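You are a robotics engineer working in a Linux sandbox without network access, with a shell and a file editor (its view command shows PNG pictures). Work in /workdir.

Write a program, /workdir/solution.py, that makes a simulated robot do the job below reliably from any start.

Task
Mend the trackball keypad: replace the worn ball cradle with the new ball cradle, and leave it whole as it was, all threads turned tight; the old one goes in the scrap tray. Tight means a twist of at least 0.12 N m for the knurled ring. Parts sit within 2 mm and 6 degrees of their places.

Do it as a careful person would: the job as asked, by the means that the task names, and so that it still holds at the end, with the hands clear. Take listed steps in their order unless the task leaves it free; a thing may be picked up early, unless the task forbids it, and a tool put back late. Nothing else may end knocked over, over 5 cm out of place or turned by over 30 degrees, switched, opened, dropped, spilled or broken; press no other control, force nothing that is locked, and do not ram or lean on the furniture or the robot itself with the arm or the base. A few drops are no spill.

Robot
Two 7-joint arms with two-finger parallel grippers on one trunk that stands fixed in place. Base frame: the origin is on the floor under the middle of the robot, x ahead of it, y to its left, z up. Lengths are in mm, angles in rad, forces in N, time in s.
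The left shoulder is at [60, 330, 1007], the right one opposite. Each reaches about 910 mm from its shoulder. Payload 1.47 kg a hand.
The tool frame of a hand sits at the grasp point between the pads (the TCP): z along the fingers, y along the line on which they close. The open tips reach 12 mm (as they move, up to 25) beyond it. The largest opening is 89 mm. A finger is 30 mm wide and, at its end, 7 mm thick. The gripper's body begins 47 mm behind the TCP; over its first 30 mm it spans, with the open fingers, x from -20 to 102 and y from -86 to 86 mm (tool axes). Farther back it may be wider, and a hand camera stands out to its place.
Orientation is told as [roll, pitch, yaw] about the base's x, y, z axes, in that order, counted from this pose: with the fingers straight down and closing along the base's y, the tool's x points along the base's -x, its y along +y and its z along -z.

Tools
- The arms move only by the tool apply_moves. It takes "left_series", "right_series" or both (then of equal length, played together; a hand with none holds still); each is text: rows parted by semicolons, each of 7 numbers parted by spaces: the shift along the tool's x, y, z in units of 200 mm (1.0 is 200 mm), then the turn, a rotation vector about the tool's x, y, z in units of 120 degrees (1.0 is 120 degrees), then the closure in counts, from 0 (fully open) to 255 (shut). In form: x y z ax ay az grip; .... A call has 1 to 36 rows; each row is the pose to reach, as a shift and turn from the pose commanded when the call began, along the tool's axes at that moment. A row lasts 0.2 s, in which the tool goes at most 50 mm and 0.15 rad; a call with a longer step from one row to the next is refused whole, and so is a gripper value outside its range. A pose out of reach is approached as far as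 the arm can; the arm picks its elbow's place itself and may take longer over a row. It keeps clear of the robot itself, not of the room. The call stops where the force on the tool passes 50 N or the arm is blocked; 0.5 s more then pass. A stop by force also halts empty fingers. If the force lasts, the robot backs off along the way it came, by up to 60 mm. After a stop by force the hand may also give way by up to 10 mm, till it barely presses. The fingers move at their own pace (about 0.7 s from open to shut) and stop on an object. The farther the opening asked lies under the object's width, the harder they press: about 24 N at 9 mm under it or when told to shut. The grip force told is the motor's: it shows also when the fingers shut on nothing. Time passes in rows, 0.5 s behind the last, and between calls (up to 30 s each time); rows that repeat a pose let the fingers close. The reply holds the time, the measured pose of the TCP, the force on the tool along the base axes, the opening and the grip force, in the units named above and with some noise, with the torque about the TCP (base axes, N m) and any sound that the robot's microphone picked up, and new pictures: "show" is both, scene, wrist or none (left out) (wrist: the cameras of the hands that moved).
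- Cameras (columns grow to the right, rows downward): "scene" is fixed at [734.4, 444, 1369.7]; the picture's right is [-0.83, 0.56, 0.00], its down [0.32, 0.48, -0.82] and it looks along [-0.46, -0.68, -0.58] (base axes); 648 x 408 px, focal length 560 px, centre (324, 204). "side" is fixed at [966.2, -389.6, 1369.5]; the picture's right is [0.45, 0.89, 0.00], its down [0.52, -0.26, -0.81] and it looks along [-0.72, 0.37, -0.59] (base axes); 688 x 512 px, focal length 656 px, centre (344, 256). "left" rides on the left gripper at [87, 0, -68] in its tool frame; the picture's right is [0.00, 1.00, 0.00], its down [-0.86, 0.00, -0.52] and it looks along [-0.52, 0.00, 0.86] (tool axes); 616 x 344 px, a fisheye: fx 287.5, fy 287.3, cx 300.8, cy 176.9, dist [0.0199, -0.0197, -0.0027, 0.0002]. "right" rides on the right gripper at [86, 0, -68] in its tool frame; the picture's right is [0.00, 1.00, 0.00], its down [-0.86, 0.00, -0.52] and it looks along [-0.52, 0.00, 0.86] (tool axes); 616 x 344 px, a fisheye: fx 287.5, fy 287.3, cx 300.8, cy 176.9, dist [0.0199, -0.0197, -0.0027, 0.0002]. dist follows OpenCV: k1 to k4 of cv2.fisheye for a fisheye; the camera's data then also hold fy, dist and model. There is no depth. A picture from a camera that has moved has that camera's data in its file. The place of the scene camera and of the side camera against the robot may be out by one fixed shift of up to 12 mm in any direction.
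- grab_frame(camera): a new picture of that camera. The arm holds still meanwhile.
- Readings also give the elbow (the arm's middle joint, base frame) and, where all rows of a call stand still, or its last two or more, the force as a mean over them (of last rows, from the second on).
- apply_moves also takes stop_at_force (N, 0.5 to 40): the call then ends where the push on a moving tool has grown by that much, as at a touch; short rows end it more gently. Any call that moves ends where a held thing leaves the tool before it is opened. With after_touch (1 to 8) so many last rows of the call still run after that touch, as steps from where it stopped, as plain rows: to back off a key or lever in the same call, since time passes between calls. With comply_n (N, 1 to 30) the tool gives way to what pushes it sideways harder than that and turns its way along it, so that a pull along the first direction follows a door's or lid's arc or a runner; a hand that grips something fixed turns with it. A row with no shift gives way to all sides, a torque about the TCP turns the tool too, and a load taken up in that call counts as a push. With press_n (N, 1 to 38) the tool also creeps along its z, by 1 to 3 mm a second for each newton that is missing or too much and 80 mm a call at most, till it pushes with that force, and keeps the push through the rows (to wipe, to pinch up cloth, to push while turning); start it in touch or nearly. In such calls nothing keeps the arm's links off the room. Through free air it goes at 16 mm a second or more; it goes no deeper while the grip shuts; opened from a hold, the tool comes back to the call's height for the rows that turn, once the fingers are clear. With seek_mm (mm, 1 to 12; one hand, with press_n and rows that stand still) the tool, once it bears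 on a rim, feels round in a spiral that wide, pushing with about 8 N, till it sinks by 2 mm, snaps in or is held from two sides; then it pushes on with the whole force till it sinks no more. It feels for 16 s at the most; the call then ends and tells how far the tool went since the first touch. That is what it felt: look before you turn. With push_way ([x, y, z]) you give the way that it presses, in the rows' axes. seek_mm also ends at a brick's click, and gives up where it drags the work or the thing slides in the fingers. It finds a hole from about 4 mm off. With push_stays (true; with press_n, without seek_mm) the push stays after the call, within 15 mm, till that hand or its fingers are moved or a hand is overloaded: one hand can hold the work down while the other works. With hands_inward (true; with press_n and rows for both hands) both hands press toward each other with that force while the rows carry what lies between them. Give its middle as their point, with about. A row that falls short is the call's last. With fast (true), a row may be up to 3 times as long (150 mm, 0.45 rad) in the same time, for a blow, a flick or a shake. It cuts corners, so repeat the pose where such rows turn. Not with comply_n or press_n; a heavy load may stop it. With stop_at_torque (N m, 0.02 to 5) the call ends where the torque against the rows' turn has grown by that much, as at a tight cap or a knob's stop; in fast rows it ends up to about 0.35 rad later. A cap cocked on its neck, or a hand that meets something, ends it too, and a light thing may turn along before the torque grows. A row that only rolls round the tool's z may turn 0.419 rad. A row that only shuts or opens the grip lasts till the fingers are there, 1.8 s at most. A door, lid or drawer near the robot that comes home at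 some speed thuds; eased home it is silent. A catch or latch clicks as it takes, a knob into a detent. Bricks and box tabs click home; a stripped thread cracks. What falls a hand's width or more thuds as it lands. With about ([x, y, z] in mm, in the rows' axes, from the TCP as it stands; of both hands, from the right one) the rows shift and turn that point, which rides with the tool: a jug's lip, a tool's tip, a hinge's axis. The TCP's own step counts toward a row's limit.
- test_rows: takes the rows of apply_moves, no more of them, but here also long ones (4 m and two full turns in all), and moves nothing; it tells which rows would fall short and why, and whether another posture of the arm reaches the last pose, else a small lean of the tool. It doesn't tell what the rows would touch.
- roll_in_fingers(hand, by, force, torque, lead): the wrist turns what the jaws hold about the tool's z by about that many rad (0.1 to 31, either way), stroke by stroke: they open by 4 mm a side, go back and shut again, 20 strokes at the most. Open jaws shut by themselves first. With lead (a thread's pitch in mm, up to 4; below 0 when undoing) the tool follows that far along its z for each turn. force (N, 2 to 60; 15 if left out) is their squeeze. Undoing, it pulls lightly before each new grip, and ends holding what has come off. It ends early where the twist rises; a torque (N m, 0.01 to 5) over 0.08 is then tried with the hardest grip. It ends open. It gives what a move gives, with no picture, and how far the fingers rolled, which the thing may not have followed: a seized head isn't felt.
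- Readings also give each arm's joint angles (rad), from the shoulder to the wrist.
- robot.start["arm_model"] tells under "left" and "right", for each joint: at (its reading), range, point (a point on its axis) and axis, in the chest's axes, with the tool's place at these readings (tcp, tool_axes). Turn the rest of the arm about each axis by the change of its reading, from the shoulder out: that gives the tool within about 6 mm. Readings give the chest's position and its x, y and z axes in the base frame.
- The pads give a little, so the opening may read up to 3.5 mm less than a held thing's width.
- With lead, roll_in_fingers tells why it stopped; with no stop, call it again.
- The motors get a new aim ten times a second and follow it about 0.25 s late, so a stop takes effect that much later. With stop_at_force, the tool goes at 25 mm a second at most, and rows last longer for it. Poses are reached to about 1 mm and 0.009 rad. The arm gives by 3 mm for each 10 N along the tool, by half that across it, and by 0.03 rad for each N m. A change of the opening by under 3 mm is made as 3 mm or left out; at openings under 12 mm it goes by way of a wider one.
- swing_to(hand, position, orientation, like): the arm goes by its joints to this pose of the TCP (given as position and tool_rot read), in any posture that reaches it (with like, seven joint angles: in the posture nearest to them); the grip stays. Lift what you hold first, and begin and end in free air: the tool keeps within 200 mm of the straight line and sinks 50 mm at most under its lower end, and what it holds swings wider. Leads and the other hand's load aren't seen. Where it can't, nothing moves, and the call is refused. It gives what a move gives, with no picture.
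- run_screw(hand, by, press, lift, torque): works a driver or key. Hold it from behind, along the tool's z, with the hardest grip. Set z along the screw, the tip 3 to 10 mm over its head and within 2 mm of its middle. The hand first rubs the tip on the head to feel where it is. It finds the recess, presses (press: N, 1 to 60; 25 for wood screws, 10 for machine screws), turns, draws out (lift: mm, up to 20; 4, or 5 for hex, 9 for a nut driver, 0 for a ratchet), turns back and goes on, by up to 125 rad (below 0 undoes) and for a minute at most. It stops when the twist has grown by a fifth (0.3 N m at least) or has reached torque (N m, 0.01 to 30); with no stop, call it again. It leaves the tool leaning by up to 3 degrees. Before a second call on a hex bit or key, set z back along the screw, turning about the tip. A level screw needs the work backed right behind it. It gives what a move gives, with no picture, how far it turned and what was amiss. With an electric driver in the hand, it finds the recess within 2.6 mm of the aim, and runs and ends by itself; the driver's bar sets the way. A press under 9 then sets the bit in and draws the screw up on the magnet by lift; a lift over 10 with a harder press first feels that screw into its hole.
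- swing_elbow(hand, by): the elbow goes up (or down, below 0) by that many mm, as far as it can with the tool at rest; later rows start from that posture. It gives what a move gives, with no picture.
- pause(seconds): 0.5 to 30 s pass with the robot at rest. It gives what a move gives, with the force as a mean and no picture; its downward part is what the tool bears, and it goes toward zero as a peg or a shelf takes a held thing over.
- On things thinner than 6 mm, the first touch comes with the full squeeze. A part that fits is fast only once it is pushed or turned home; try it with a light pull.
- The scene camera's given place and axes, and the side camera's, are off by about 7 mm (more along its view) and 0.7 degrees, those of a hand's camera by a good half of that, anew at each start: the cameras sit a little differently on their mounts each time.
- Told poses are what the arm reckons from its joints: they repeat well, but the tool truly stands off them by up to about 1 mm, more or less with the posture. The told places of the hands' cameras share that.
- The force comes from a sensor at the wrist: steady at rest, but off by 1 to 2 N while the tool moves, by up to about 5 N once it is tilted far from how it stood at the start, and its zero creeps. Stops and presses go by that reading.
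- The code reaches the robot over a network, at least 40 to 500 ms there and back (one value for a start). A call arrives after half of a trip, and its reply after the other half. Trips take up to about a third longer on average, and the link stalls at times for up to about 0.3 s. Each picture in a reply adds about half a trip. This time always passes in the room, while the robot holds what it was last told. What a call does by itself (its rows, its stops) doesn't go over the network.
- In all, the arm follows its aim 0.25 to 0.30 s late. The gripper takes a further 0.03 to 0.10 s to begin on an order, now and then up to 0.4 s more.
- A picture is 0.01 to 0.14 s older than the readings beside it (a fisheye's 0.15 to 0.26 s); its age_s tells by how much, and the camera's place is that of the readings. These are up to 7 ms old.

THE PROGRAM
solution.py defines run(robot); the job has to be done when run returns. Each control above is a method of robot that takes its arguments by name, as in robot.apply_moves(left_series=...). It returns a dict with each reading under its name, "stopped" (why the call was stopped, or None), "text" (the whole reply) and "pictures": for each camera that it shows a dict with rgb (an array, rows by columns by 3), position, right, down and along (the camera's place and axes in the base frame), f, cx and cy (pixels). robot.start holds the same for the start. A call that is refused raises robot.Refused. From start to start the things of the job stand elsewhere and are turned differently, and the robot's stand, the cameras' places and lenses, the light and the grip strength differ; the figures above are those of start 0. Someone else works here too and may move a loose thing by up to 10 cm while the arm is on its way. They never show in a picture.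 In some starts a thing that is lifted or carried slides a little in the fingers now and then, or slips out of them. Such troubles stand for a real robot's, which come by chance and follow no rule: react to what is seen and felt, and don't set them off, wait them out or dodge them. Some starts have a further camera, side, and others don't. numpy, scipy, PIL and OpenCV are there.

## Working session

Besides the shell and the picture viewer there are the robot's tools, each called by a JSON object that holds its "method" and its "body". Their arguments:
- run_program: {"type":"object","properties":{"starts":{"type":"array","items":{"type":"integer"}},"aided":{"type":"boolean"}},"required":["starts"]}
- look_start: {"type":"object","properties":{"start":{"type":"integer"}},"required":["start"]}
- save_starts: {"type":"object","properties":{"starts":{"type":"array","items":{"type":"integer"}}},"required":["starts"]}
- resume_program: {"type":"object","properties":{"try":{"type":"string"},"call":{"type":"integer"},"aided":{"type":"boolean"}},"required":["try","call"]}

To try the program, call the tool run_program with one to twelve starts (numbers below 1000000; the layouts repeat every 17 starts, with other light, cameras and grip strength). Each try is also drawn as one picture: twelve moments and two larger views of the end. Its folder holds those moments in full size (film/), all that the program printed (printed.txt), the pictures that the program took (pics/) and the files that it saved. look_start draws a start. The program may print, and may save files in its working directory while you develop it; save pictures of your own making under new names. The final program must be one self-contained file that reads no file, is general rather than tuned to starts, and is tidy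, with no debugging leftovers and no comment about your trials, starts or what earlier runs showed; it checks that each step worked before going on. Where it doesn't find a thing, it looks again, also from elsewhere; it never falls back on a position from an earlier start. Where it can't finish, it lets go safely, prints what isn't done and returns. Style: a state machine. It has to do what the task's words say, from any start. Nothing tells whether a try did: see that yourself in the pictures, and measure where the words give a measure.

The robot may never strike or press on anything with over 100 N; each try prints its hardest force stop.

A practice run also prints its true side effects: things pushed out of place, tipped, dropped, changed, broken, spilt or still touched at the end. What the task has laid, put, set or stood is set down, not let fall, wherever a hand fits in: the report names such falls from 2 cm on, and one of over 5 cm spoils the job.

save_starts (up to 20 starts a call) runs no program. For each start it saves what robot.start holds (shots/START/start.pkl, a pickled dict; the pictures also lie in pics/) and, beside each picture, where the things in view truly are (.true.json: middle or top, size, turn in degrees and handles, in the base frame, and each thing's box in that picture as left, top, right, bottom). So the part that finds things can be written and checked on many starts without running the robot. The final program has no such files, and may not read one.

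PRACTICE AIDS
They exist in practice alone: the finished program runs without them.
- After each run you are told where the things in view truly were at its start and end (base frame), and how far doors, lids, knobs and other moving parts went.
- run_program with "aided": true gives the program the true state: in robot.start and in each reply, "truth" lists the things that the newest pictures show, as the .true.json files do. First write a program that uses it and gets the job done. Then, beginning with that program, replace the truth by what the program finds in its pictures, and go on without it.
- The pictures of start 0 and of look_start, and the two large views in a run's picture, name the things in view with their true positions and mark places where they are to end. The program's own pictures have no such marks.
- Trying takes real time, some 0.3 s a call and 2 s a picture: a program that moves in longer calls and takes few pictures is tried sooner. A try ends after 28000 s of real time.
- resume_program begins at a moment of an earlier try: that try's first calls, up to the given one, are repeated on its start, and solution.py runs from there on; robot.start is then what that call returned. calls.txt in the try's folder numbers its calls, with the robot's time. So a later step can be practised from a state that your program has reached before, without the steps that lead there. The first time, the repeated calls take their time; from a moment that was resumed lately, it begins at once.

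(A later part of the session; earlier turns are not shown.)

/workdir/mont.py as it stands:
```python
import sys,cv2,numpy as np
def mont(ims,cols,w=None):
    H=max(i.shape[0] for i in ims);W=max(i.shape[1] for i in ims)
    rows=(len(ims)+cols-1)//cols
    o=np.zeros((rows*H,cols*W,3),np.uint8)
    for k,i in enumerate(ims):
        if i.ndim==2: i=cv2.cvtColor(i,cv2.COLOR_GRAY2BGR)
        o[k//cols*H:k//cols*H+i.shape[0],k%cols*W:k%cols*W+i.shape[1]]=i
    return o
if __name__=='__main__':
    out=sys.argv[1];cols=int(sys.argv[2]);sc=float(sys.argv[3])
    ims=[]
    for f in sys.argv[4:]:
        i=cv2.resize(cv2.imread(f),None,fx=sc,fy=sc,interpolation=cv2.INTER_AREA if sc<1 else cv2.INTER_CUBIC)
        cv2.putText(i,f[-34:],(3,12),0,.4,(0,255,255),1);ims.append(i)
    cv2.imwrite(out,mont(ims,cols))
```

View /workdir/v/a.png

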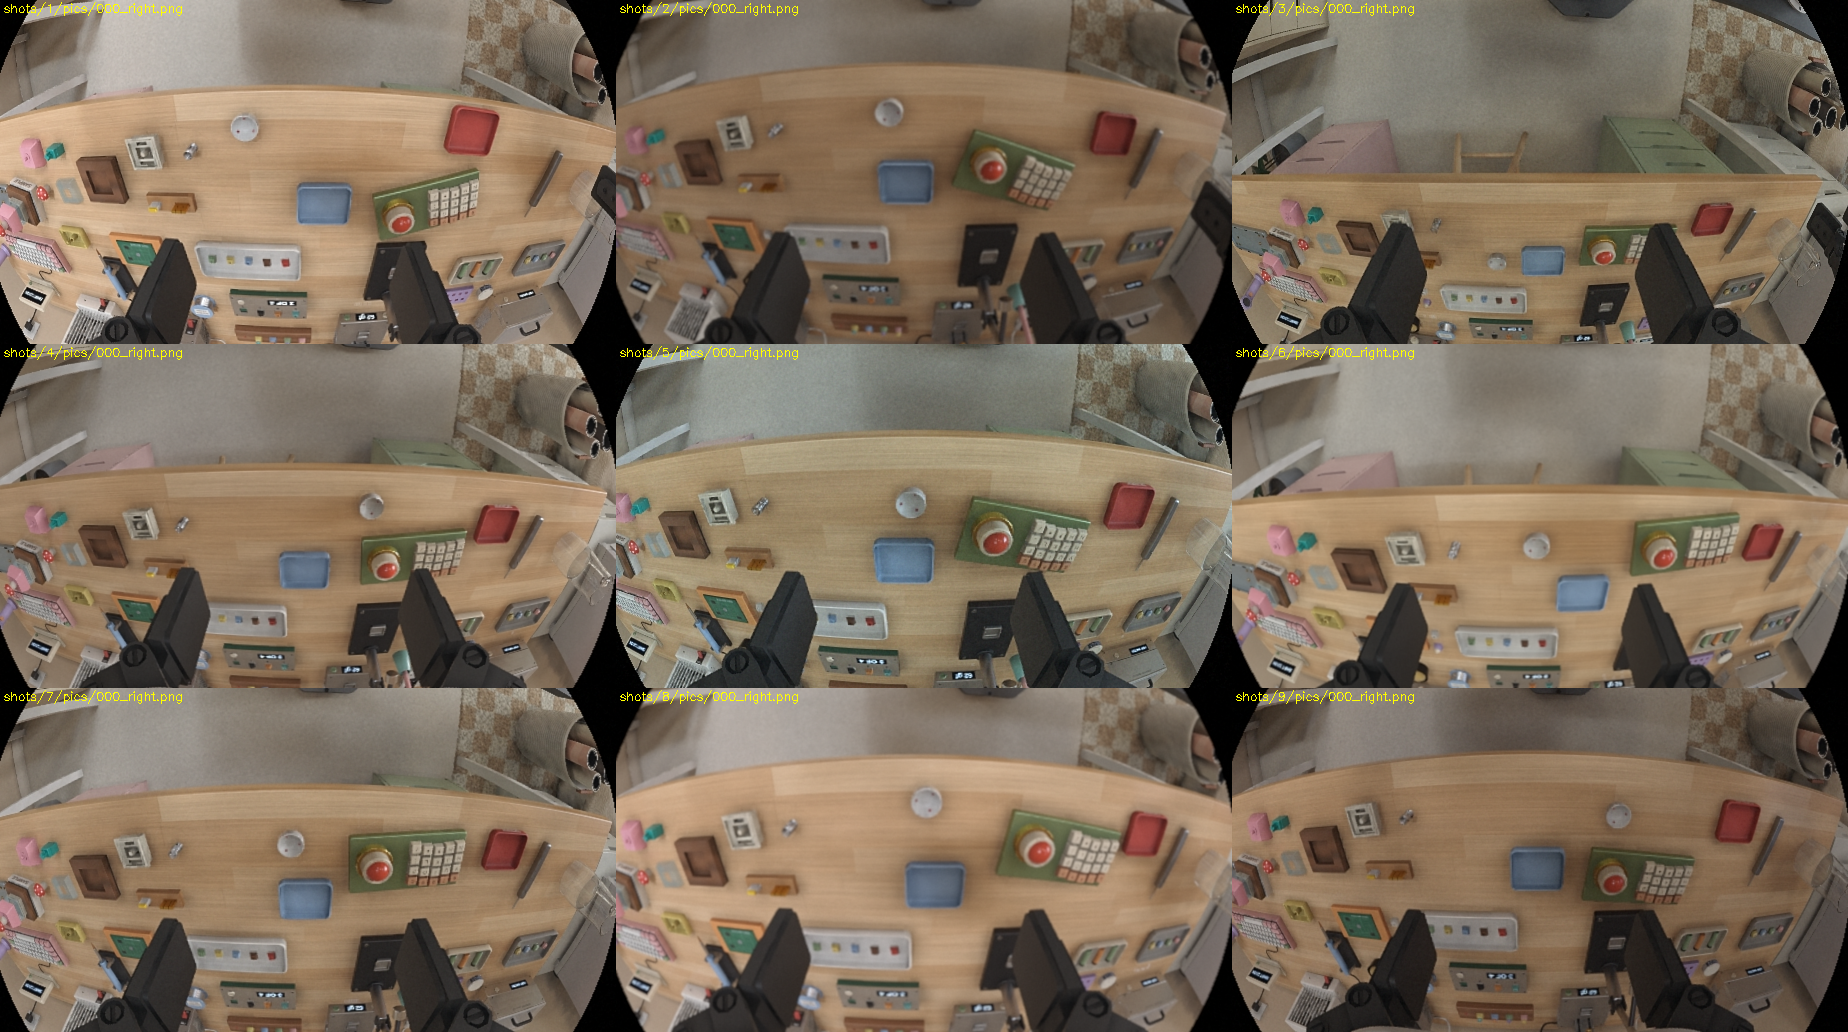

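View /workdir/v/b.png

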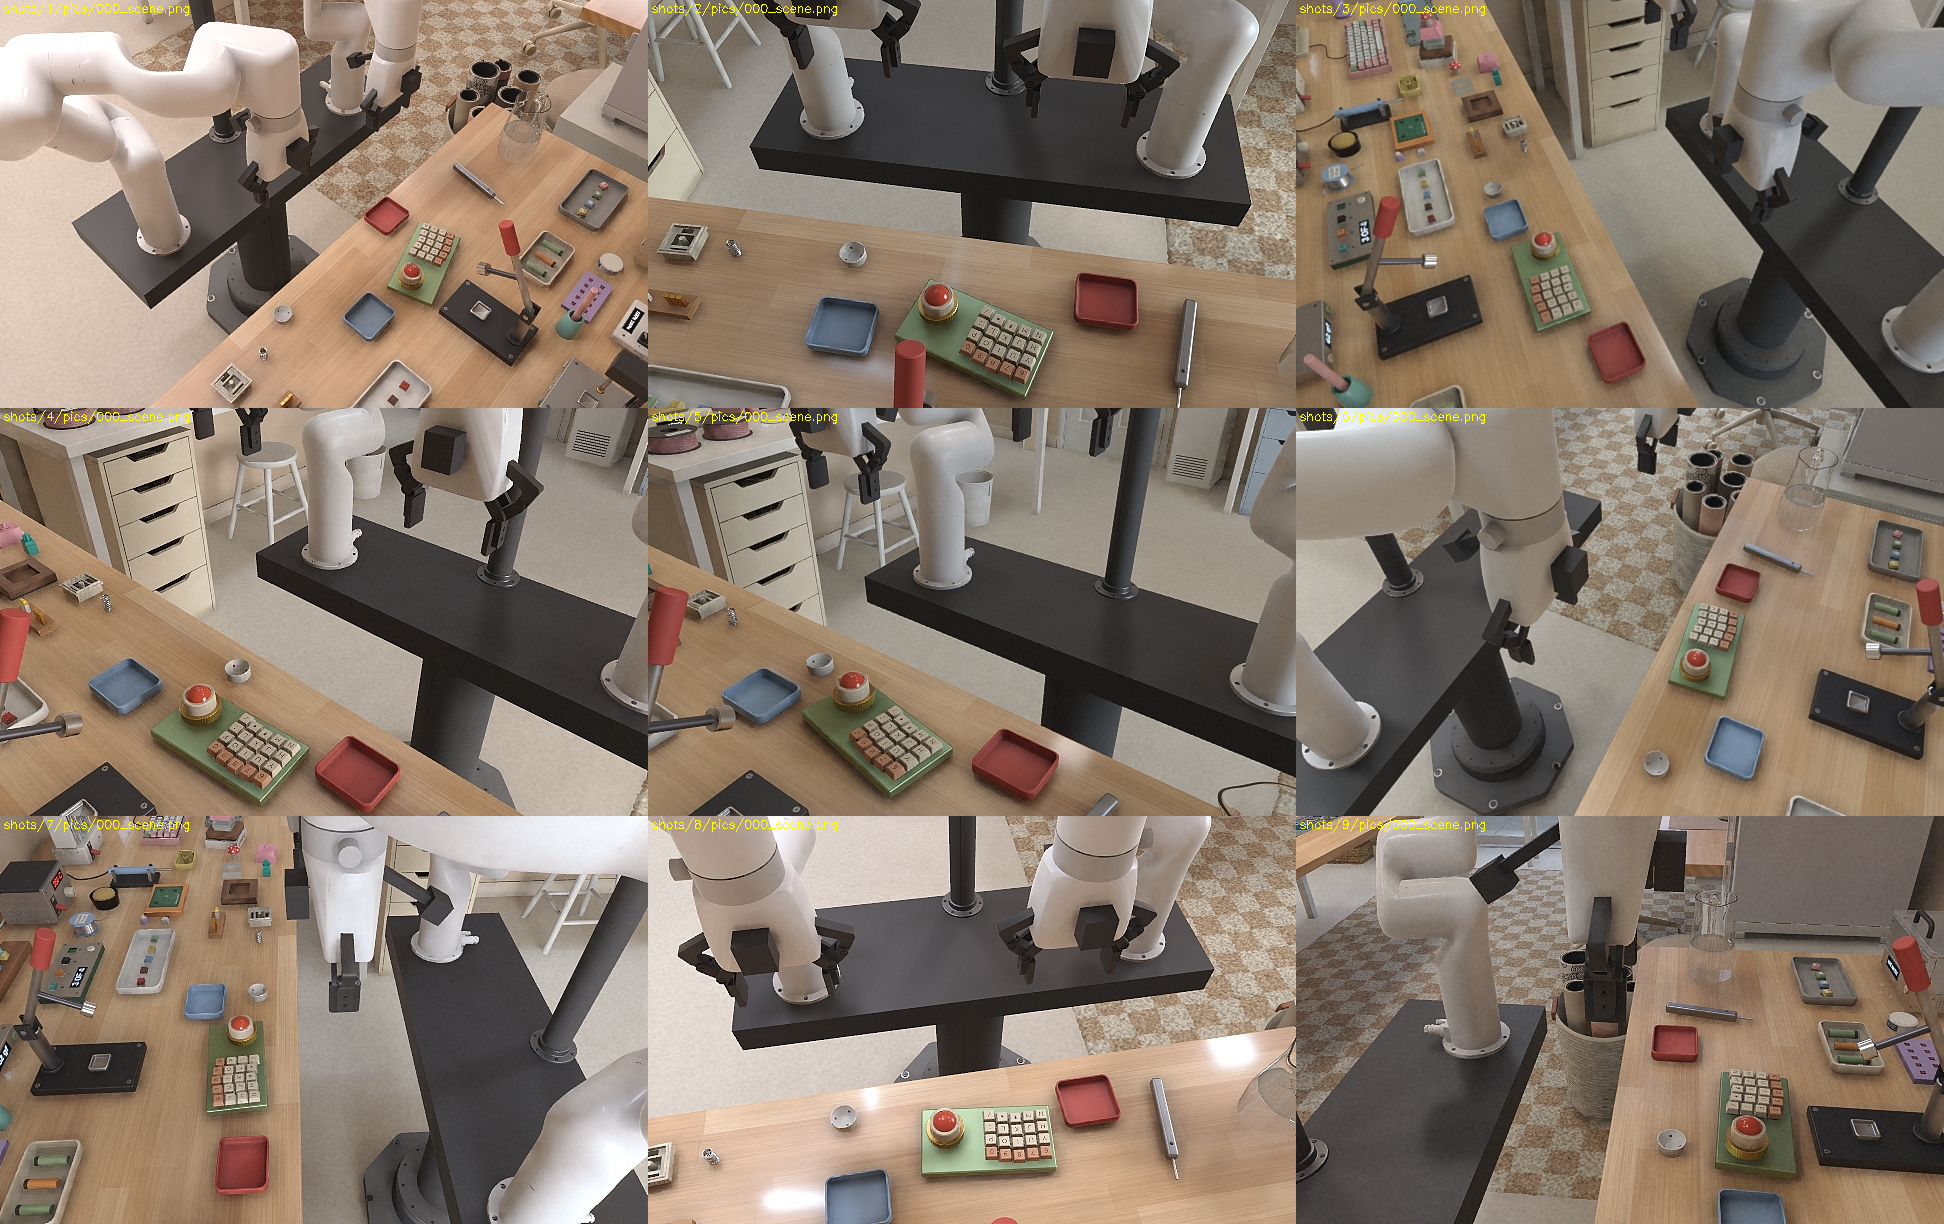

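```bash
cd /workdir; cat > crop.py <<'E'
import json,cv2,sys,numpy as np
from mont import mont
ims=[]
name=sys.argv[1]
for s in range(17):
  for c in ['scene','side']:
    th=json.load(open(f'shots/{s}/pics/000_{c}.true.json'))['things']
    for t in th:
        if t['name']==name and 'box' in t:
            l,u,r,b=t['box']
            if r-l<int(sys.argv[2]): continue
            im=cv2.imread(f'shots/{s}/pics/000_{c}.png')
            cx,cy=(l+r)/2,(u+b)/2-4
            p=cv2.getRectSubPix(im,(76,76),(cx,cy))
            p=cv2.resize(p,None,fx=4,fy=4,interpolation=cv2.INTER_CUBIC)
            cv2.putText(p,f'{s}{c}',(3,12),0,.4,(0,255,255),1)
            ims.append(p)
cv2.imwrite('v/a.png',mont(ims[:18],6))
E
python3 crop.py "knurled ring" 50; cp v/a.png v/b.png; python3 crop.py "ball cradle" 34
```

```text
(no output)
```

View /workdir/v/b.png

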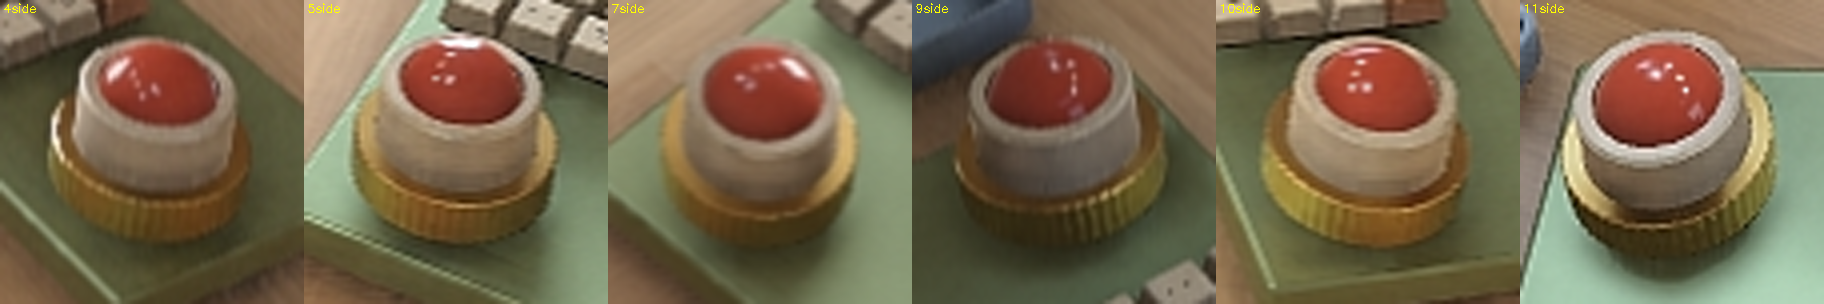

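View /workdir/v/a.png

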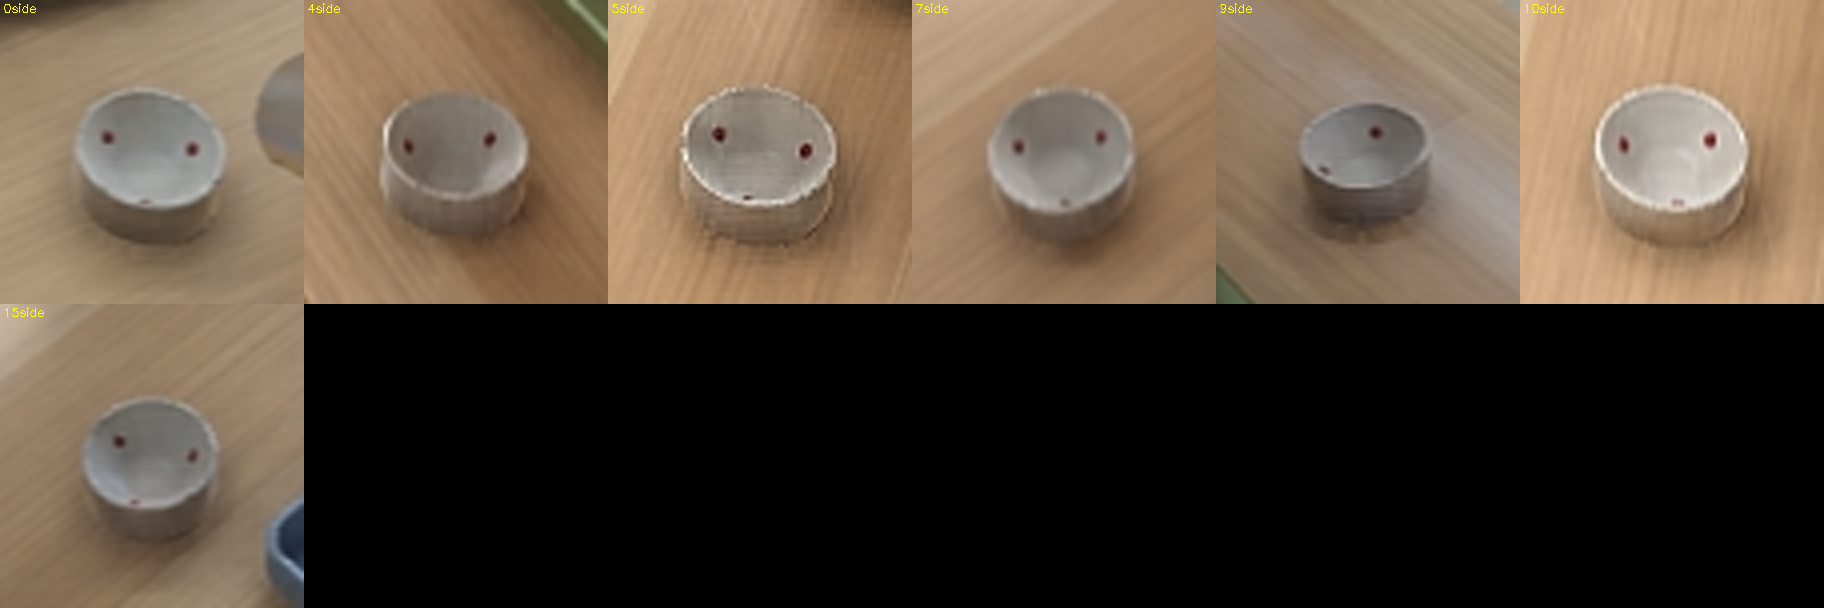

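```bash
cd /workdir; mkdir -p ex; cat > ex/lib.py <<'E'
import numpy as np, pickle, os, cv2, time
from scipy.spatial.transform import Rotation as Rot
R0=np.diag([-1.,1,-1])
def rpy(r): return Rot.from_euler('xyz',r).as_matrix()@R0
def down(yaw): return rpy([0,0,yaw])
LOG=[]
def log(*a):
    with open('log.txt','a') as f: print(*a,file=f)
class Rig:
    def __init__(s,robot):
        s.robot=robot; s.st=robot.start; s.pics=[]; s.truth={}
        s.grip={h:s.counts(s.st[h+'_gripper_width']) for h in('left','right')}
        s.take(s.st,'start')
    def counts(s,w): return int(np.clip(round(255*(1-w/89.)),0,255))
    def take(s,r,tag):
        s.st=r
        t=r.get('truth')
        if t:
            for x in (t['things'] if isinstance(t,dict) else t): s.truth[x['name']]=x
        for c,p in r.get('pictures',{}).items():
            s.pics.append(dict(p,cam=c,tag=tag,state={k:v for k,v in r.items() if k not in('pictures','text','arm_model')}))
        log('##',tag,'| stopped:',r.get('stopped'));log(r['text'])
        return r
    def pos(s,h): return np.array(s.st[h+'_position'],float)
    def rot(s,h): return rpy(s.st[h+'_tool_rot'])
    def go(s,h,p=None,R=None,w=None,step=45,n=None,hold=0,tag='go',d=None,**kw):
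        p0,Ra=s.pos(h),s.rot(h)
        if d is not None: p=p0+np.array(d,float)
        dp=np.zeros(3) if p is None else Ra.T@(np.array(p,float)-p0)
        rv=np.zeros(3) if R is None else Rot.from_matrix(Ra.T@R).as_rotvec()
        if w is not None: s.grip[h]=s.counts(w)
        n=n or int(max(1,np.ceil(np.linalg.norm(dp)/step),np.ceil(np.linalg.norm(rv)/.14)))
        rows=[np.r_[dp*k/n/200,rv*k/n/np.radians(120)] for k in list(range(1,n+1))+[n]*hold]
        txt=';'.join(' '.join('%.5f'%v for v in r)+' %d'%s.grip[h] for r in rows)
        return s.take(s.robot.apply_moves(**{h+'_series':txt},**kw),tag)
    def snap(s,c,tag='snap'):
        return s.take(s.robot.grab_frame(camera=c),tag)
    def brief(s,h,tag=''):
        r=s.st
        print(tag,r[h+'_position'],r[h+'_tool_rot'],'F',r[h+'_contact_force'],'T',r[h+'_wrist_torque'],'w',r[h+'_gripper_width'],r[h+'_gripper_force'],'t',r['time'],r['stopped'])
    def save(s): pickle.dump(s.pics,open('pics.pkl','wb'))
def run(robot):
    g=Rig(robot)
    try: main(g,robot)
    finally: g.save()
E
cat > ex/e1.py <<'E'
def main(g,robot):
    print(os.getcwd(), type(robot.start['truth']))
    b=np.array(g.truth['tracking ball']['centre'])
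    g.go('left',[400,300,1080],down(0)); g.brief('left')
    g.go('right',[b[0],b[1],1000],down(0),show='wrist',tag='hi'); g.brief('right')
    for z in (930,890):
      for y in (0,-.78,-1.57,.78,1.57,0):
        g.go('right',[b[0],b[1],z],down(y),hold=1,tag='m'); g.snap('right','ball%d_%.2f'%(z,y)); g.brief('right')
    g.go('right',[b[0],b[1],900],down(0))
    g.go('right',[470,-330,900],down(0))
    for w in (89,70,60,55,48,42,38,34,20,0):
        g.go('right',[470,-330,832],down(0),w=w,hold=3)
        g.go('right',d=[0,0,-24],n=24,stop_at_force=3); g.brief('right',w)
        g.take(robot.pause(seconds=.5),'pause'); g.brief('right',w)
    g.go('right',[470,-330,900],down(0),w=89)
E
cat ex/lib.py ex/e1.py > solution.py
```

```text
(no output)
```

{"method": "run_program", "body": {"starts": [0], "aided": true}}

```text
start 0: the program crashed; ended at 5 s after 4 calls; force stops 0; side effects: none; picture: runs/002_start0/film.png
truly, at the start (base frame, mm): trackball keypad middle [493.0, -129.0, 814.0], turned -102.0 degrees; ball cradle middle [619.0, -103.0, 808.0], turned -157.0 degrees; tracking ball middle [468.0, -185.0, 844.0], turned -102.0 degrees; ball collar middle [468.0, -185.0, 838.0], turned -102.0 degrees; knurled ring middle [468.0, -185.0, 825.0], turned -102.0 degrees; scrap tray inside top [485.0, 55.0, 804.0], turned -90.0 degrees; scrap tray middle [485.0, 55.0, 809.0], turned -90.0 degrees; electric screwdriver middle [545.0, 157.0, 808.0], turned -10.0 degrees; water jug middle [550.0, 340.0, 884.0], turned 90.0 degrees; switch opener lever middle [751.0, -140.0, 1016.0], turned to 60.0 degrees (shut 60.0, open 0.0); parts dish middle [580.0, -295.0, 809.0], turned -90.0 degrees; dummy spring middle [485.0, -495.0, 814.0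], turned -90.0 degrees; rechargeable battery middle [770.0, 107.0, 811.0], turned -90.0 degrees; rechargeable battery middle [772.0, 70.0, 811.0], turned -91.0 degrees; battery tray middle [770.0, 70.0, 810.0], turned -90.0 degrees; rechargeable battery middle [770.0, 34.0, 811.0], turned -90.0 degrees
truly, at the end (base frame, mm): trackball keypad middle [493.0, -129.0, 814.0], turned -102.0 degrees; ball cradle middle [619.0, -103.0, 808.0], turned -157.0 degrees; tracking ball middle [468.0, -185.0, 844.0], turned -102.0 degrees; ball collar middle [468.0, -185.0, 838.0], turned -102.0 degrees; knurled ring middle [468.0, -185.0, 825.0], turned -102.0 degrees; scrap tray inside top [485.0, 55.0, 804.0], turned -90.0 degrees; parts dish middle [580.0, -295.0, 809.0], turned -90.0 degrees; water jug middle [550.0, 340.0, 884.0], turned 90.0 degrees; scrap tray middle [485.0, 55.0, 809.0], turned -90.0 degrees; switch opener lever middle [751.0, -140.0, 1016.0], turned to 60.0 degrees (shut 60.0, open 0.0); switch opener middle [760.0, -140.0, 866.0], turned -90.0 degrees; keyboard switch middle [720.0, -359.0, 812.0], turned -84.0 degrees; dummy spring middle [485.0, -495.0, 814.0], turned -90.0 degrees; electric screwdriver middle [545.0, 157.0, 808.0], turned -10.0 degrees; keyboard switch middle [721.0, -395.0, 812.0], turned -89.0 degrees; keyboard switch middle [718.0, -430.0, 812.0], turned -98.0 degrees
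truly, parts that move: switch opener lever turns from 60 (shut) to 0 (open) degrees: 60 at the start, 60 to 60 on the way, 60 at the end
/workdir/runs/002_start0 <class 'list'>
 [399.3, 300.9, 1080.1] [0.0, 0.002, 0.002] F [0.2, -0.5, 0.4] T [0.07, 0.02, -0.01] w 88.9 0.1 t 2.0 None
 [468.1, -184.5, 1000.0] [-0.002, 0.002, 0.0] F [-0.2, 0.2, -0.1] T [0.0, -0.03, 0.0] w 88.9 0.1 t 3.8 None
Traceback (most recent call last):
  File "solution.py", line 44, in run
    try: main(g,robot)
         ~~~~^^^^^^^^^
  File "solution.py", line 53, in main
    g.go('right',[b[0],b[1],z],down(y),hold=1,tag='m'); g.snap('right','ball%d_%.2f'%(z,y)); g.brief('right')
                                                                                             ~~~~~~~^^^^^^^^^
  File "solution.py", line 40, in brief
    print(tag,r[h+'_position'],r[h+'_tool_rot'],'F',r[h+'_contact_force'],'T',r[h+'_wrist_torque'],'w',r[h+'_gripper_width'],r[h+'_gripper_force'],'t',r['time'],r['stopped'])
              ~^^^^^^^^^^^^^^^
KeyError: 'right_position'
```

```bash
cd /workdir; cat runs/002_start0/log.txt | tail -32; ls runs/002_start0; sed -i 's/        s.st=r$/        s.st={**s.st,**r}/; s/state={k:v for k,v in r.items() if k not in(/state={k:v for k,v in s.st.items() if k not in(/' ex/lib.py; cat ex/lib.py ex/e1.py > solution.py
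```

```text
right_contact_force: [-0.2, 0.2, -0.1]
right_wrist_torque: [0.0, -0.03, 0.0]
right_gripper_width: 88.9
right_gripper_force: 0.1
right_joint angles: [1.691, -0.436, -1.173, 2.079, -0.421, 1.271, -2.454]
right_elbow: [121.0, -428.9, 1280.7]
right joints allow a turn about the tool's z of: [5.76, -1.047]
chest position: [-0.1, 0.2, 1007.1]
chest axes: [[1.0, 0.0001, 0.0], [-0.0001, 1.0, -0.0001], [0.0, 0.0001, 1.0]]
## m | stopped: None
time: 5.2
left_position: [399.8, 300.3, 1080.0]
left_tool_rot: [0.0, 0.002, 0.0]
left_contact_force: [0.1, -0.3, 0.2]
left_wrist_torque: [0.04, 0.02, 0.0]
left_gripper_width: 88.9
left_gripper_force: 0.1
left_joint angles: [0.18, -0.466, -0.07, 2.159, -0.031, 1.449, -3.021]
left_elbow: [-23.0, 349.2, 1292.0]
right_position: [468.1, -185.4, 930.2]
right_tool_rot: [0.0, 0.0, 0.0]
right_contact_force: [0.0, -0.2, -0.2]
right_wrist_torque: [0.05, 0.01, 0.0]
right_gripper_width: 88.9
right_gripper_force: 0.0
right_joint angles: [1.761, -0.379, -1.326, 2.222, -0.424, 1.058, -2.47]
right_elbow: [128.0, -415.2, 1284.2]
right joints allow a turn about the tool's z of: [5.76, -1.047]
chest position: [-0.1, 0.1, 1007.1]
chest axes: [[1.0, 0.0, 0.0], [0.0, 1.0, 0.0], [0.0, 0.0, 1.0]]
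## ball930_0.00 | stopped: None
taken
calls.txt
film
film.png
log.txt
pics
pics.pkl
printed.txt
solution.py
```

{"method": "run_program", "body": {"starts": [0], "aided": true}}

```text
start 0: the program ran to its end; ended at 97 s after 59 calls; force stops 0; side effects: none; picture: runs/003_start0/film.png
truly, at the start (base frame, mm): trackball keypad middle [493.0, -129.0, 814.0], turned -102.0 degrees; ball cradle middle [619.0, -103.0, 808.0], turned -157.0 degrees; tracking ball middle [468.0, -185.0, 844.0], turned -102.0 degrees; ball collar middle [468.0, -185.0, 838.0], turned -102.0 degrees; knurled ring middle [468.0, -185.0, 825.0], turned -102.0 degrees; scrap tray inside top [485.0, 55.0, 804.0], turned -90.0 degrees; scrap tray middle [485.0, 55.0, 809.0], turned -90.0 degrees; electric screwdriver middle [545.0, 157.0, 808.0], turned -10.0 degrees; water jug middle [550.0, 340.0, 884.0], turned 90.0 degrees; switch opener lever middle [751.0, -140.0, 1016.0], turned to 60.0 degrees (shut 60.0, open 0.0); parts dish middle [580.0, -295.0, 809.0], turned -90.0 degrees; dummy spring middle [485.0, -495.0, 814.0], turned -90.0 degrees; rechargeable battery middle [770.0, 107.0, 811.0], turned -90.0 degrees; rechargeable battery middle [772.0, 70.0, 811.0], turned -91.0 degrees; battery tray middle [770.0, 70.0, 810.0], turned -90.0 degrees; rechargeable battery middle [770.0, 34.0, 811.0], turned -90.0 degrees
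truly, at the end (base frame, mm): trackball keypad middle [493.0, -129.0, 814.0], turned -102.0 degrees; ball cradle middle [619.0, -103.0, 808.0], turned -157.0 degrees; tracking ball middle [468.0, -185.0, 844.0], turned -102.0 degrees; ball collar middle [468.0, -185.0, 838.0], turned -102.0 degrees; knurled ring middle [468.0, -185.0, 825.0], turned -102.0 degrees; scrap tray inside top [485.0, 55.0, 804.0], turned -90.0 degrees; parts dish middle [580.0, -295.0, 809.0], turned -90.0 degrees; dummy spring middle [485.0, -495.0, 814.0], turned -90.0 degrees; contact leaf middle [585.0, -531.0, 819.0], turned -90.0 degrees; water jug middle [550.0, 340.0, 884.0], turned 90.0 degrees; giant switch housing middle [485.0, -575.0, 812.0], turned -87.0 degrees; keyboard switch middle [720.0, -359.0, 812.0], turned -84.0 degrees; slotted holder middle [585.0, -555.0, 806.0], turned -90.0 degrees; keyboard switch middle [721.0, -395.0, 812.0], turned -89.0 degrees; keyboard switch middle [718.0, -430.0, 812.0], turned -98.0 degrees; switch tray middle [720.0, -430.0, 810.0], turned -90.0 degrees
truly, parts that move: switch opener lever turns from 60 (shut) to 0 (open) degrees: 60 at the start, 60 to 60 on the way, 60 at the end
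d by as much as was asked; the commanded pose now lies on the row's line, as far along as the tool got
55 [470.6, -330.4, 822.1] [-0.002, 0.004, 0.007] F [-0.2, 0.0, 0.3] T [0.04, -0.01, 0.0] w 55.3 0.4 t 63.4 None
48 [469.7, -329.9, 823.0] [-0.002, 0.002, -0.001] F [-0.2, 0.0, 0.5] T [0.01, 0.0, 0.0] w 48.3 0.1 t 68.0 stopped in row 12 (right hand): the force on the tool changed by as much as was asked; the commanded pose now lies on the row's line, as far along as the tool got
48 [469.7, -329.9, 823.0] [-0.002, 0.002, -0.001] F [-0.2, 0.1, 0.2] T [0.01, -0.01, 0.0] w 48.3 0.1 t 69.1 None
42 [469.6, -329.9, 824.0] [-0.002, 0.002, -0.001] F [-0.3, 0.0, 0.2] T [0.02, -0.01, 0.0] w 41.6 0.0 t 73.6 stopped in row 11 (right hand): the force on the tool changed by as much as was asked; the commanded pose now lies on the row's line, as far along as the tool got
42 [469.7, -329.9, 824.0] [-0.002, 0.002, -0.001] F [-0.2, 0.1, 0.0] T [0.01, -0.01, -0.01] w 41.6 0.0 t 74.7 None
38 [469.9, -330.1, 824.6] [0.005, -0.003, -0.002] F [-0.1, 0.1, 0.1] T [0.0, 0.0, 0.0] w 37.4 0.0 t 78.8 stopped in row 9 (right hand): the force on the tool changed by as much as was asked; the commanded pose now lies on the row's line, as far along as the tool got
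38 [470.0, -330.1, 824.6] [0.005, -0.003, -0.002] F [0.0, 0.1, 0.1] T [0.0, 0.01, -0.01] w 37.4 0.1 t 79.9 None
34 [470.3, -330.0, 824.8] [-0.002, 0.0, -0.002] F [-0.1, -0.1, 0.2] T [0.01, 0.0, -0.01] w 33.6 0.0 t 83.9 stopped in row 9 (right hand): the force on the tool changed by as much as was asked; the commanded pose now lies on the row's line, as far along as the tool got
34 [470.4, -330.1, 824.8] [-0.002, 0.0, -0.002] F [0.0, 0.1, 0.0] T [0.0, 0.0, 0.0] w 33.6 0.0 t 85.1 None
20 [469.7, -329.2, 825.2] [-0.002, 0.0, -0.002] F [-0.1, 0.2, 0.2] T [-0.02, -0.02, 0.0] w 19.6 0.0 t 89.0 stopped in row 9 (right hand): the force on the tool changed by as much as was asked; the commanded pose now lies on the row's line, as far along as the tool got
20 [469.7, -329.2, 825.2] [-0.002, 0.0, -0.002] F [-0.1, 0.3, 0.0] T [-0.03, -0.02, 0.01] w 19.6 0.0 t 90.1 None
0 [470.3, -330.8, 824.4] [-0.001, 0.002, 0.007] F [-0.1, 0.2, 0.2] T [-0.01, -0.01, 0.0] w 0.0 19.0 t 94.2 stopped in row 10 (right hand): the force on the tool changed by as much as was asked; the commanded pose now lies on the row's line, as far along as the tool got
0 [470.4, -330.8, 824.3] [-0.001, 0.0, 0.007] F [-0.1, 0.1, 0.0] T [-0.01, -0.01, 0.0] w 0.0 19.4 t 95.4 None
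```

```bash
cd /workdir; cut -c1-110 runs/003_start0/printed.txt | grep -v "stopped in" | awk '{print}' | head -24; cat > show.py <<'E'
import pickle,sys,cv2,re
from mont import mont
ps=pickle.load(open(sys.argv[1]+'/pics.pkl','rb'))
pat=sys.argv[2];cols=int(sys.argv[3]);sc=float(sys.argv[4])
roi=list(map(int,sys.argv[5].split(','))) if len(sys.argv)>5 else None
ims=[]
for k,p in enumerate(ps):
    if re.search(pat,f"{k}:{p['cam']}:{p['tag']}"):
        i=p['rgb'][:,:,::-1]
        if roi: i=i[roi[1]:roi[3],roi[0]:roi[2]]
        i=cv2.resize(i,None,fx=sc,fy=sc,interpolation=cv2.INTER_AREA if sc<1 else cv2.INTER_CUBIC).copy()
        cv2.putText(i,f"{k}:{p['cam']}:{p['tag']}",(3,12),0,.45,(0,255,255),1);ims.append(i)
cv2.imwrite('v/a.png',mont(ims,cols))
E
python3 show.py runs/003_start0 'hi|ball930_(0.00|-1.57|1.57)|ball890_0.00' 2 1.2
```

```text
/workdir/runs/003_start0 <class 'list'>
 [399.3, 300.9, 1080.1] [0.0, 0.002, 0.002] F [0.2, -0.5, 0.4] T [0.07, 0.02, -0.01] w 88.9 0.1 t 2.0 None
 [468.1, -184.5, 1000.0] [-0.002, 0.002, 0.0] F [-0.2, 0.2, -0.1] T [0.0, -0.03, 0.0] w 88.9 0.1 t 3.8 None
 [468.1, -185.4, 930.2] [0.0, 0.0, 0.0] F [0.0, -0.2, -0.2] T [0.05, 0.01, 0.0] w 88.9 0.0 t 5.2 None
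 [467.8, -185.5, 929.4] [0.0, -0.002, -0.779] F [0.0, -0.1, -0.1] T [0.02, 0.0, 0.0] w 88.9 0.0 t 7.5 None
 [468.1, -185.3, 929.9] [0.005, 0.005, -1.573] F [-0.1, -0.1, -0.2] T [0.02, -0.01, 0.0] w 88.9 0.0 t 9.8 None
 [468.3, -183.9, 930.5] [0.007, 0.003, 0.78] F [0.2, 0.0, -0.1] T [0.0, 0.03, -0.01] w 88.9 0.0 t 14.3 None
 [466.6, -185.2, 930.4] [0.002, 0.002, 1.237] F [0.2, -0.2, -0.1] T [0.05, 0.05, 0.01] w 88.9 0.1 t 16.2 None
 [467.7, -184.7, 929.9] [-0.005, 0.001, -0.002] F [0.0, 0.0, -0.1] T [0.0, 0.0, 0.0] w 88.9 0.1 t 19.1 None
 [467.5, -184.6, 890.1] [0.002, -0.003, 0.0] F [0.0, 0.0, 0.1] T [0.01, 0.0, 0.0] w 88.9 0.0 t 20.5 None
 [468.7, -185.1, 889.5] [-0.002, 0.005, -0.78] F [0.0, -0.1, -0.1] T [0.02, 0.0, 0.0] w 88.9 0.0 t 22.8 None
 [468.1, -185.1, 889.9] [0.0, -0.003, -1.573] F [-0.1, -0.1, -0.1] T [0.02, -0.02, -0.01] w 88.9 0.0 t 25.1 No
 [467.1, -184.7, 890.9] [0.0, -0.003, 0.78] F [0.1, 0.0, -0.2] T [0.01, 0.02, -0.02] w 88.9 0.0 t 29.6 None
 [467.7, -186.2, 889.0] [0.002, -0.002, 1.197] F [-0.1, -0.5, 0.1] T [0.08, 0.0, -0.01] w 88.9 0.0 t 31.4 None
 [468.1, -184.5, 890.1] [-0.006, 0.002, 0.004] F [0.1, -0.2, -0.1] T [0.03, 0.03, -0.01] w 88.9 0.1 t 34.3 Non
89 [470.3, -329.8, 812.3] [0.0, 0.004, 0.007] F [-0.4, -0.3, 0.6] T [0.05, -0.02, 0.0] w 88.9 0.4 t 43.8 stopp
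89 [470.4, -329.9, 812.3] [0.0, 0.003, 0.005] F [-0.1, -0.2, 0.3] T [0.03, 0.0, -0.01] w 88.9 0.1 t 45.0 None
70 [470.0, -329.8, 818.9] [0.0, 0.004, -0.004] F [-0.1, -0.2, 0.4] T [0.03, 0.0, -0.01] w 70.3 0.0 t 50.3 stop
70 [470.0, -329.8, 818.9] [0.0, 0.004, -0.004] F [0.0, 0.0, 0.3] T [0.04, 0.01, 0.0] w 70.3 0.0 t 51.5 None
60 [469.4, -329.7, 821.1] [0.002, -0.007, -0.002] F [-0.4, 0.0, 0.5] T [0.0, -0.01, -0.01] w 60.5 0.1 t 56.4 s
60 [469.4, -329.7, 821.2] [0.002, -0.007, -0.003] F [-0.3, -0.1, 0.3] T [0.0, 0.0, -0.01] w 60.5 0.1 t 57.5 No
55 [470.6, -330.3, 822.1] [-0.002, 0.004, 0.007] F [-0.2, -0.2, 0.4] T [0.05, -0.01, 0.0] w 55.3 0.1 t 62.2 st
55 [470.6, -330.4, 822.1] [-0.002, 0.004, 0.007] F [-0.2, 0.0, 0.3] T [0.04, -0.01, 0.0] w 55.3 0.4 t 63.4 Non
48 [469.7, -329.9, 823.0] [-0.002, 0.002, -0.001] F [-0.2, 0.0, 0.5] T [0.01, 0.0, 0.0] w 48.3 0.1 t 68.0 stop
```

View /workdir/v/a.png

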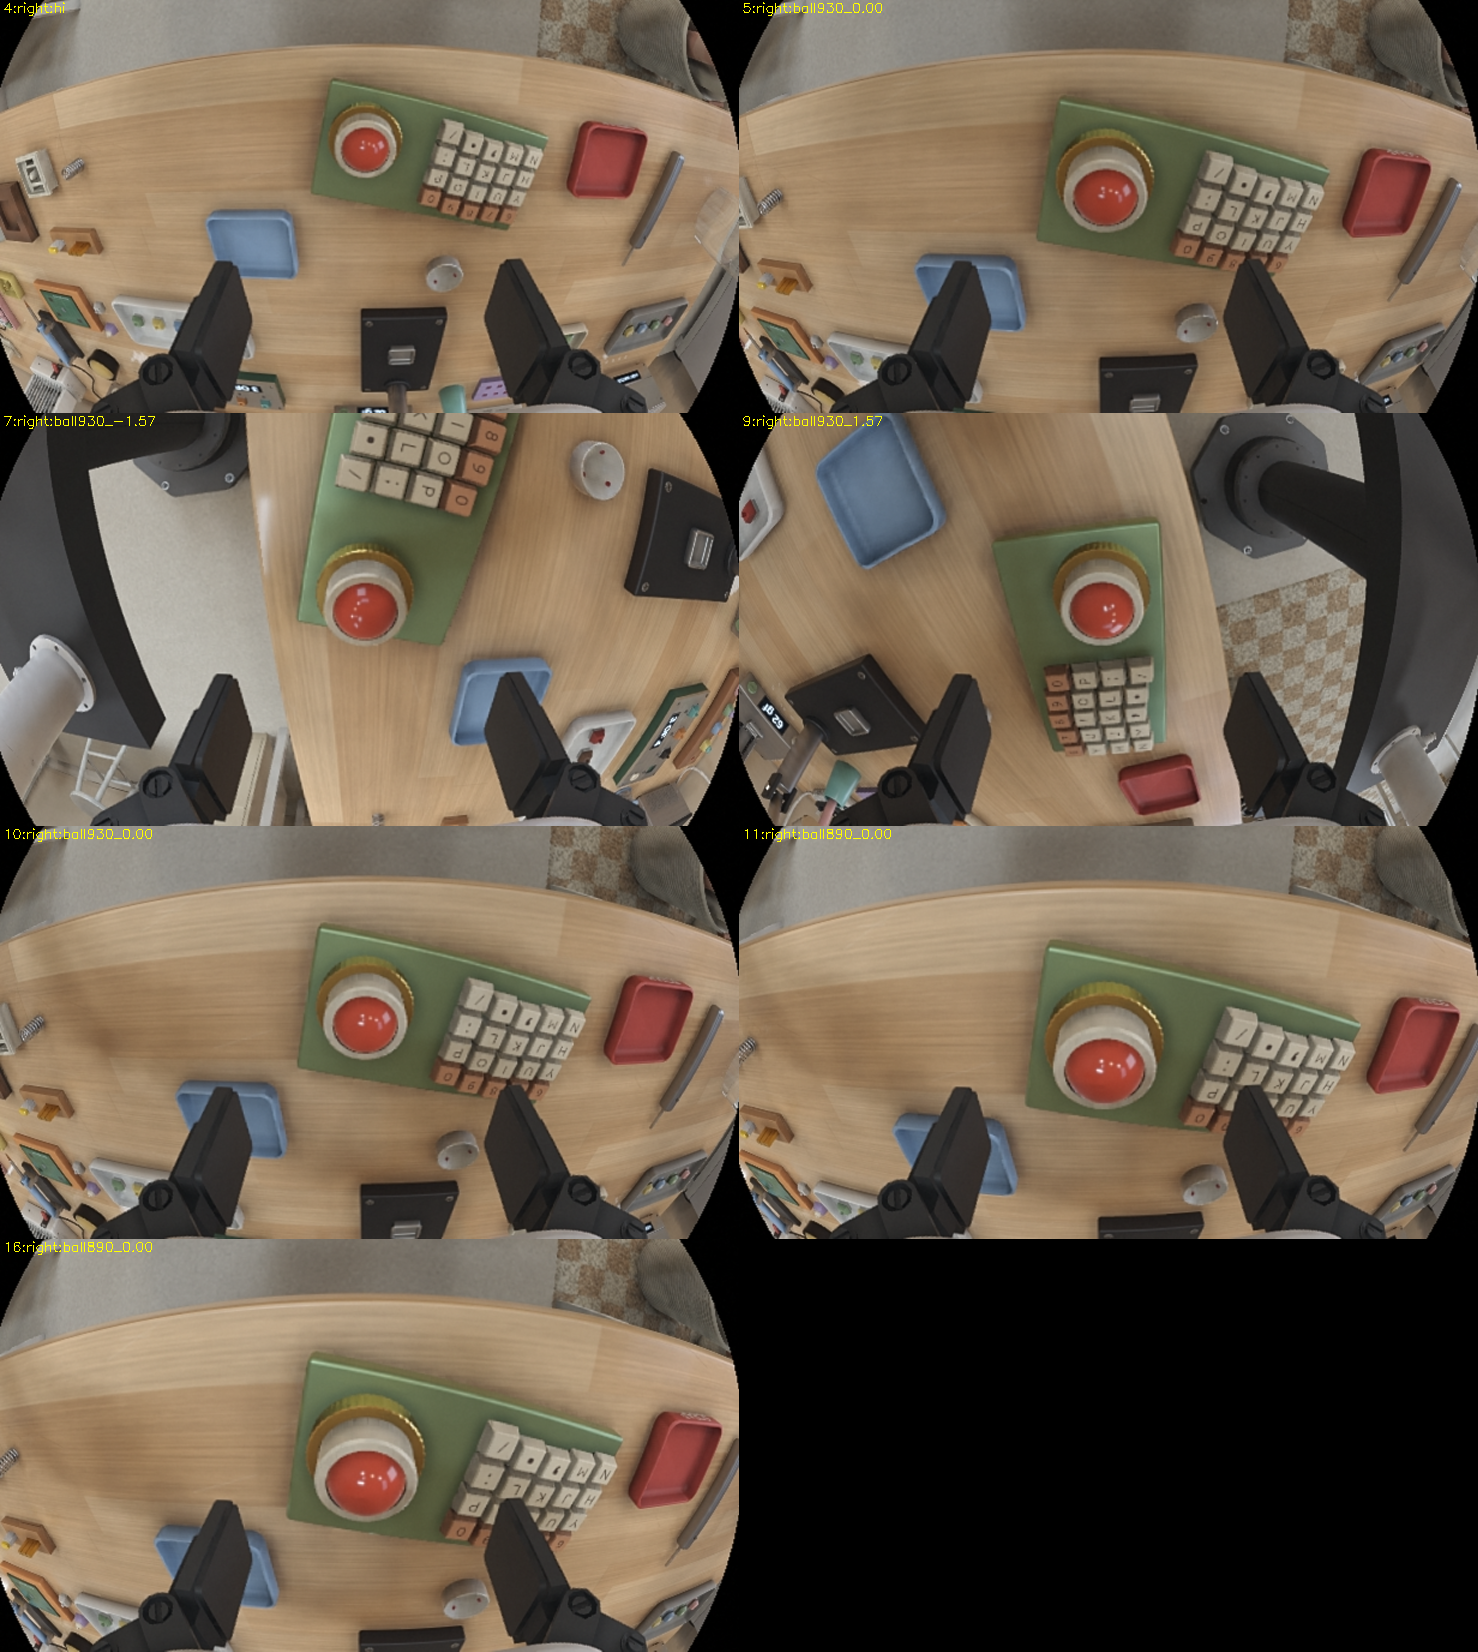

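```bash
cd /workdir; python3 - <<'E'
s=open('ex/lib.py').read()
s=s.replace("r['time'],r['stopped'])","r['time'],(r['stopped'] or '')[:70],file=open('b.txt','a'))")
s=s.replace("    def save(s)","""    def tr(s,*ns):
        for n in ns:
            t=s.truth.get(n)
            print('   ',n,t and (t['centre'],t['yaw'],t['tilt'],t['foot_top_z']),file=open('b.txt','a'))
    def fine(s,h,p,R,**kw):
        s.go(h,p,R,hold=1,**kw)
        for _ in range(2):
            if np.linalg.norm(s.pos(h)-p)>.4: s.go(h,p,R,hold=1)
    def save(s)""")
s+="""
def tip(w): return np.interp(w,[0,20,34,38,42,48,55,60,70,89],[24.4,25.2,24.8,24.5,24,23.1,22.1,21.1,18.9,12.3])
"""
open('ex/lib.py','w').write(s)
E
cat > ex/e2.py <<'E'
def main(g,robot):
    b=np.array(g.truth['tracking ball']['centre'])
    h='right'
    g.go('left',[400,300,1080],down(0))
    g.fine(h,[b[0],b[1],900],down(-.8),w=68)
    g.fine(h,[b[0],b[1],842.5],down(-.8)); g.brief(h,'at')
    g.go(h,w=50,hold=1); g.brief(h,'grip'); g.snap(h,'grip')
    for y in (-.75,-.7,-.6,-.4,-.2,.2,.8):
        g.go(h,R=down(y),hold=1); g.brief(h,'turn'); g.snap(h,'turn'); g.tr('knurled ring','trackball keypad','ball collar')
    g.go(h,w=68,hold=1)
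    g.go(h,R=down(0))
    r=g.take(robot.roll_in_fingers(hand=h,by=-6,force=15,lead=-2),'roll'); g.brief(h,'roll'); g.snap(h,'roll');g.tr('knurled ring','trackball keypad','ball collar')
    print([ (k,v) for k,v in r.items() if not k.startswith(('left','right','chest','text','truth'))])
E
cat ex/lib.py ex/e2.py > solution.py
```

```text
(no output)
```

{"method": "run_program", "body": {"starts": [0], "aided": true}}

```text
start 0: the program ran to its end; ended at 58 s after 27 calls; force stops 0; side effects: none; picture: runs/004_start0/film.png
truly, at the start (base frame, mm): trackball keypad middle [493.0, -129.0, 814.0], turned -102.0 degrees; ball cradle middle [619.0, -103.0, 808.0], turned -157.0 degrees; tracking ball middle [468.0, -185.0, 844.0], turned -102.0 degrees; ball collar middle [468.0, -185.0, 838.0], turned -102.0 degrees; knurled ring middle [468.0, -185.0, 825.0], turned -102.0 degrees; scrap tray inside top [485.0, 55.0, 804.0], turned -90.0 degrees; scrap tray middle [485.0, 55.0, 809.0], turned -90.0 degrees; electric screwdriver middle [545.0, 157.0, 808.0], turned -10.0 degrees; water jug middle [550.0, 340.0, 884.0], turned 90.0 degrees; switch opener lever middle [751.0, -140.0, 1016.0], turned to 60.0 degrees (shut 60.0, open 0.0); parts dish middle [580.0, -295.0, 809.0], turned -90.0 degrees; dummy spring middle [485.0, -495.0, 814.0], turned -90.0 degrees; rechargeable battery middle [770.0, 107.0, 811.0], turned -90.0 degrees; rechargeable battery middle [772.0, 70.0, 811.0], turned -91.0 degrees; battery tray middle [770.0, 70.0, 810.0], turned -90.0 degrees; rechargeable battery middle [770.0, 34.0, 811.0], turned -90.0 degrees
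truly, at the end (base frame, mm): trackball keypad middle [492.0, -130.0, 814.0], turned -102.0 degrees; ball cradle middle [619.0, -103.0, 808.0], turned -157.0 degrees; tracking ball middle [468.0, -186.0, 844.0], turned -102.0 degrees; ball collar middle [468.0, -186.0, 838.0], turned -102.0 degrees; knurled ring middle [468.0, -186.0, 828.0], turned -27.0 degrees; scrap tray inside top [485.0, 55.0, 804.0], turned -90.0 degrees; parts dish middle [580.0, -295.0, 809.0], turned -90.0 degrees; scrap tray middle [485.0, 55.0, 809.0], turned -90.0 degrees; water jug middle [550.0, 340.0, 884.0], turned 90.0 degrees; switch opener middle [760.0, -140.0, 866.0], turned -90.0 degrees; keyboard switch middle [720.0, -359.0, 812.0], turned -84.0 degrees; dummy spring middle [485.0, -495.0, 814.0], turned -90.0 degrees; keyboard switch middle [721.0, -395.0, 812.0], turned -89.0 degrees; electric screwdriver middle [545.0, 157.0, 808.0], turned -10.0 degrees; switch opener lever middle [751.0, -140.0, 1016.0], turned to 60.0 degrees (shut 60.0, open 0.0); keyboard switch middle [718.0, -430.0, 812.0], turned -98.0 degrees
truly, parts that move: switch opener lever turns from 60 (shut) to 0 (open) degrees: 60 at the start, 60 to 60 on the way, 60 at the end
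[('stopped', None), ('time', 58.1), ('fingers rolled', -6.004), ('strokes', 3), ('pictures', {})]
```

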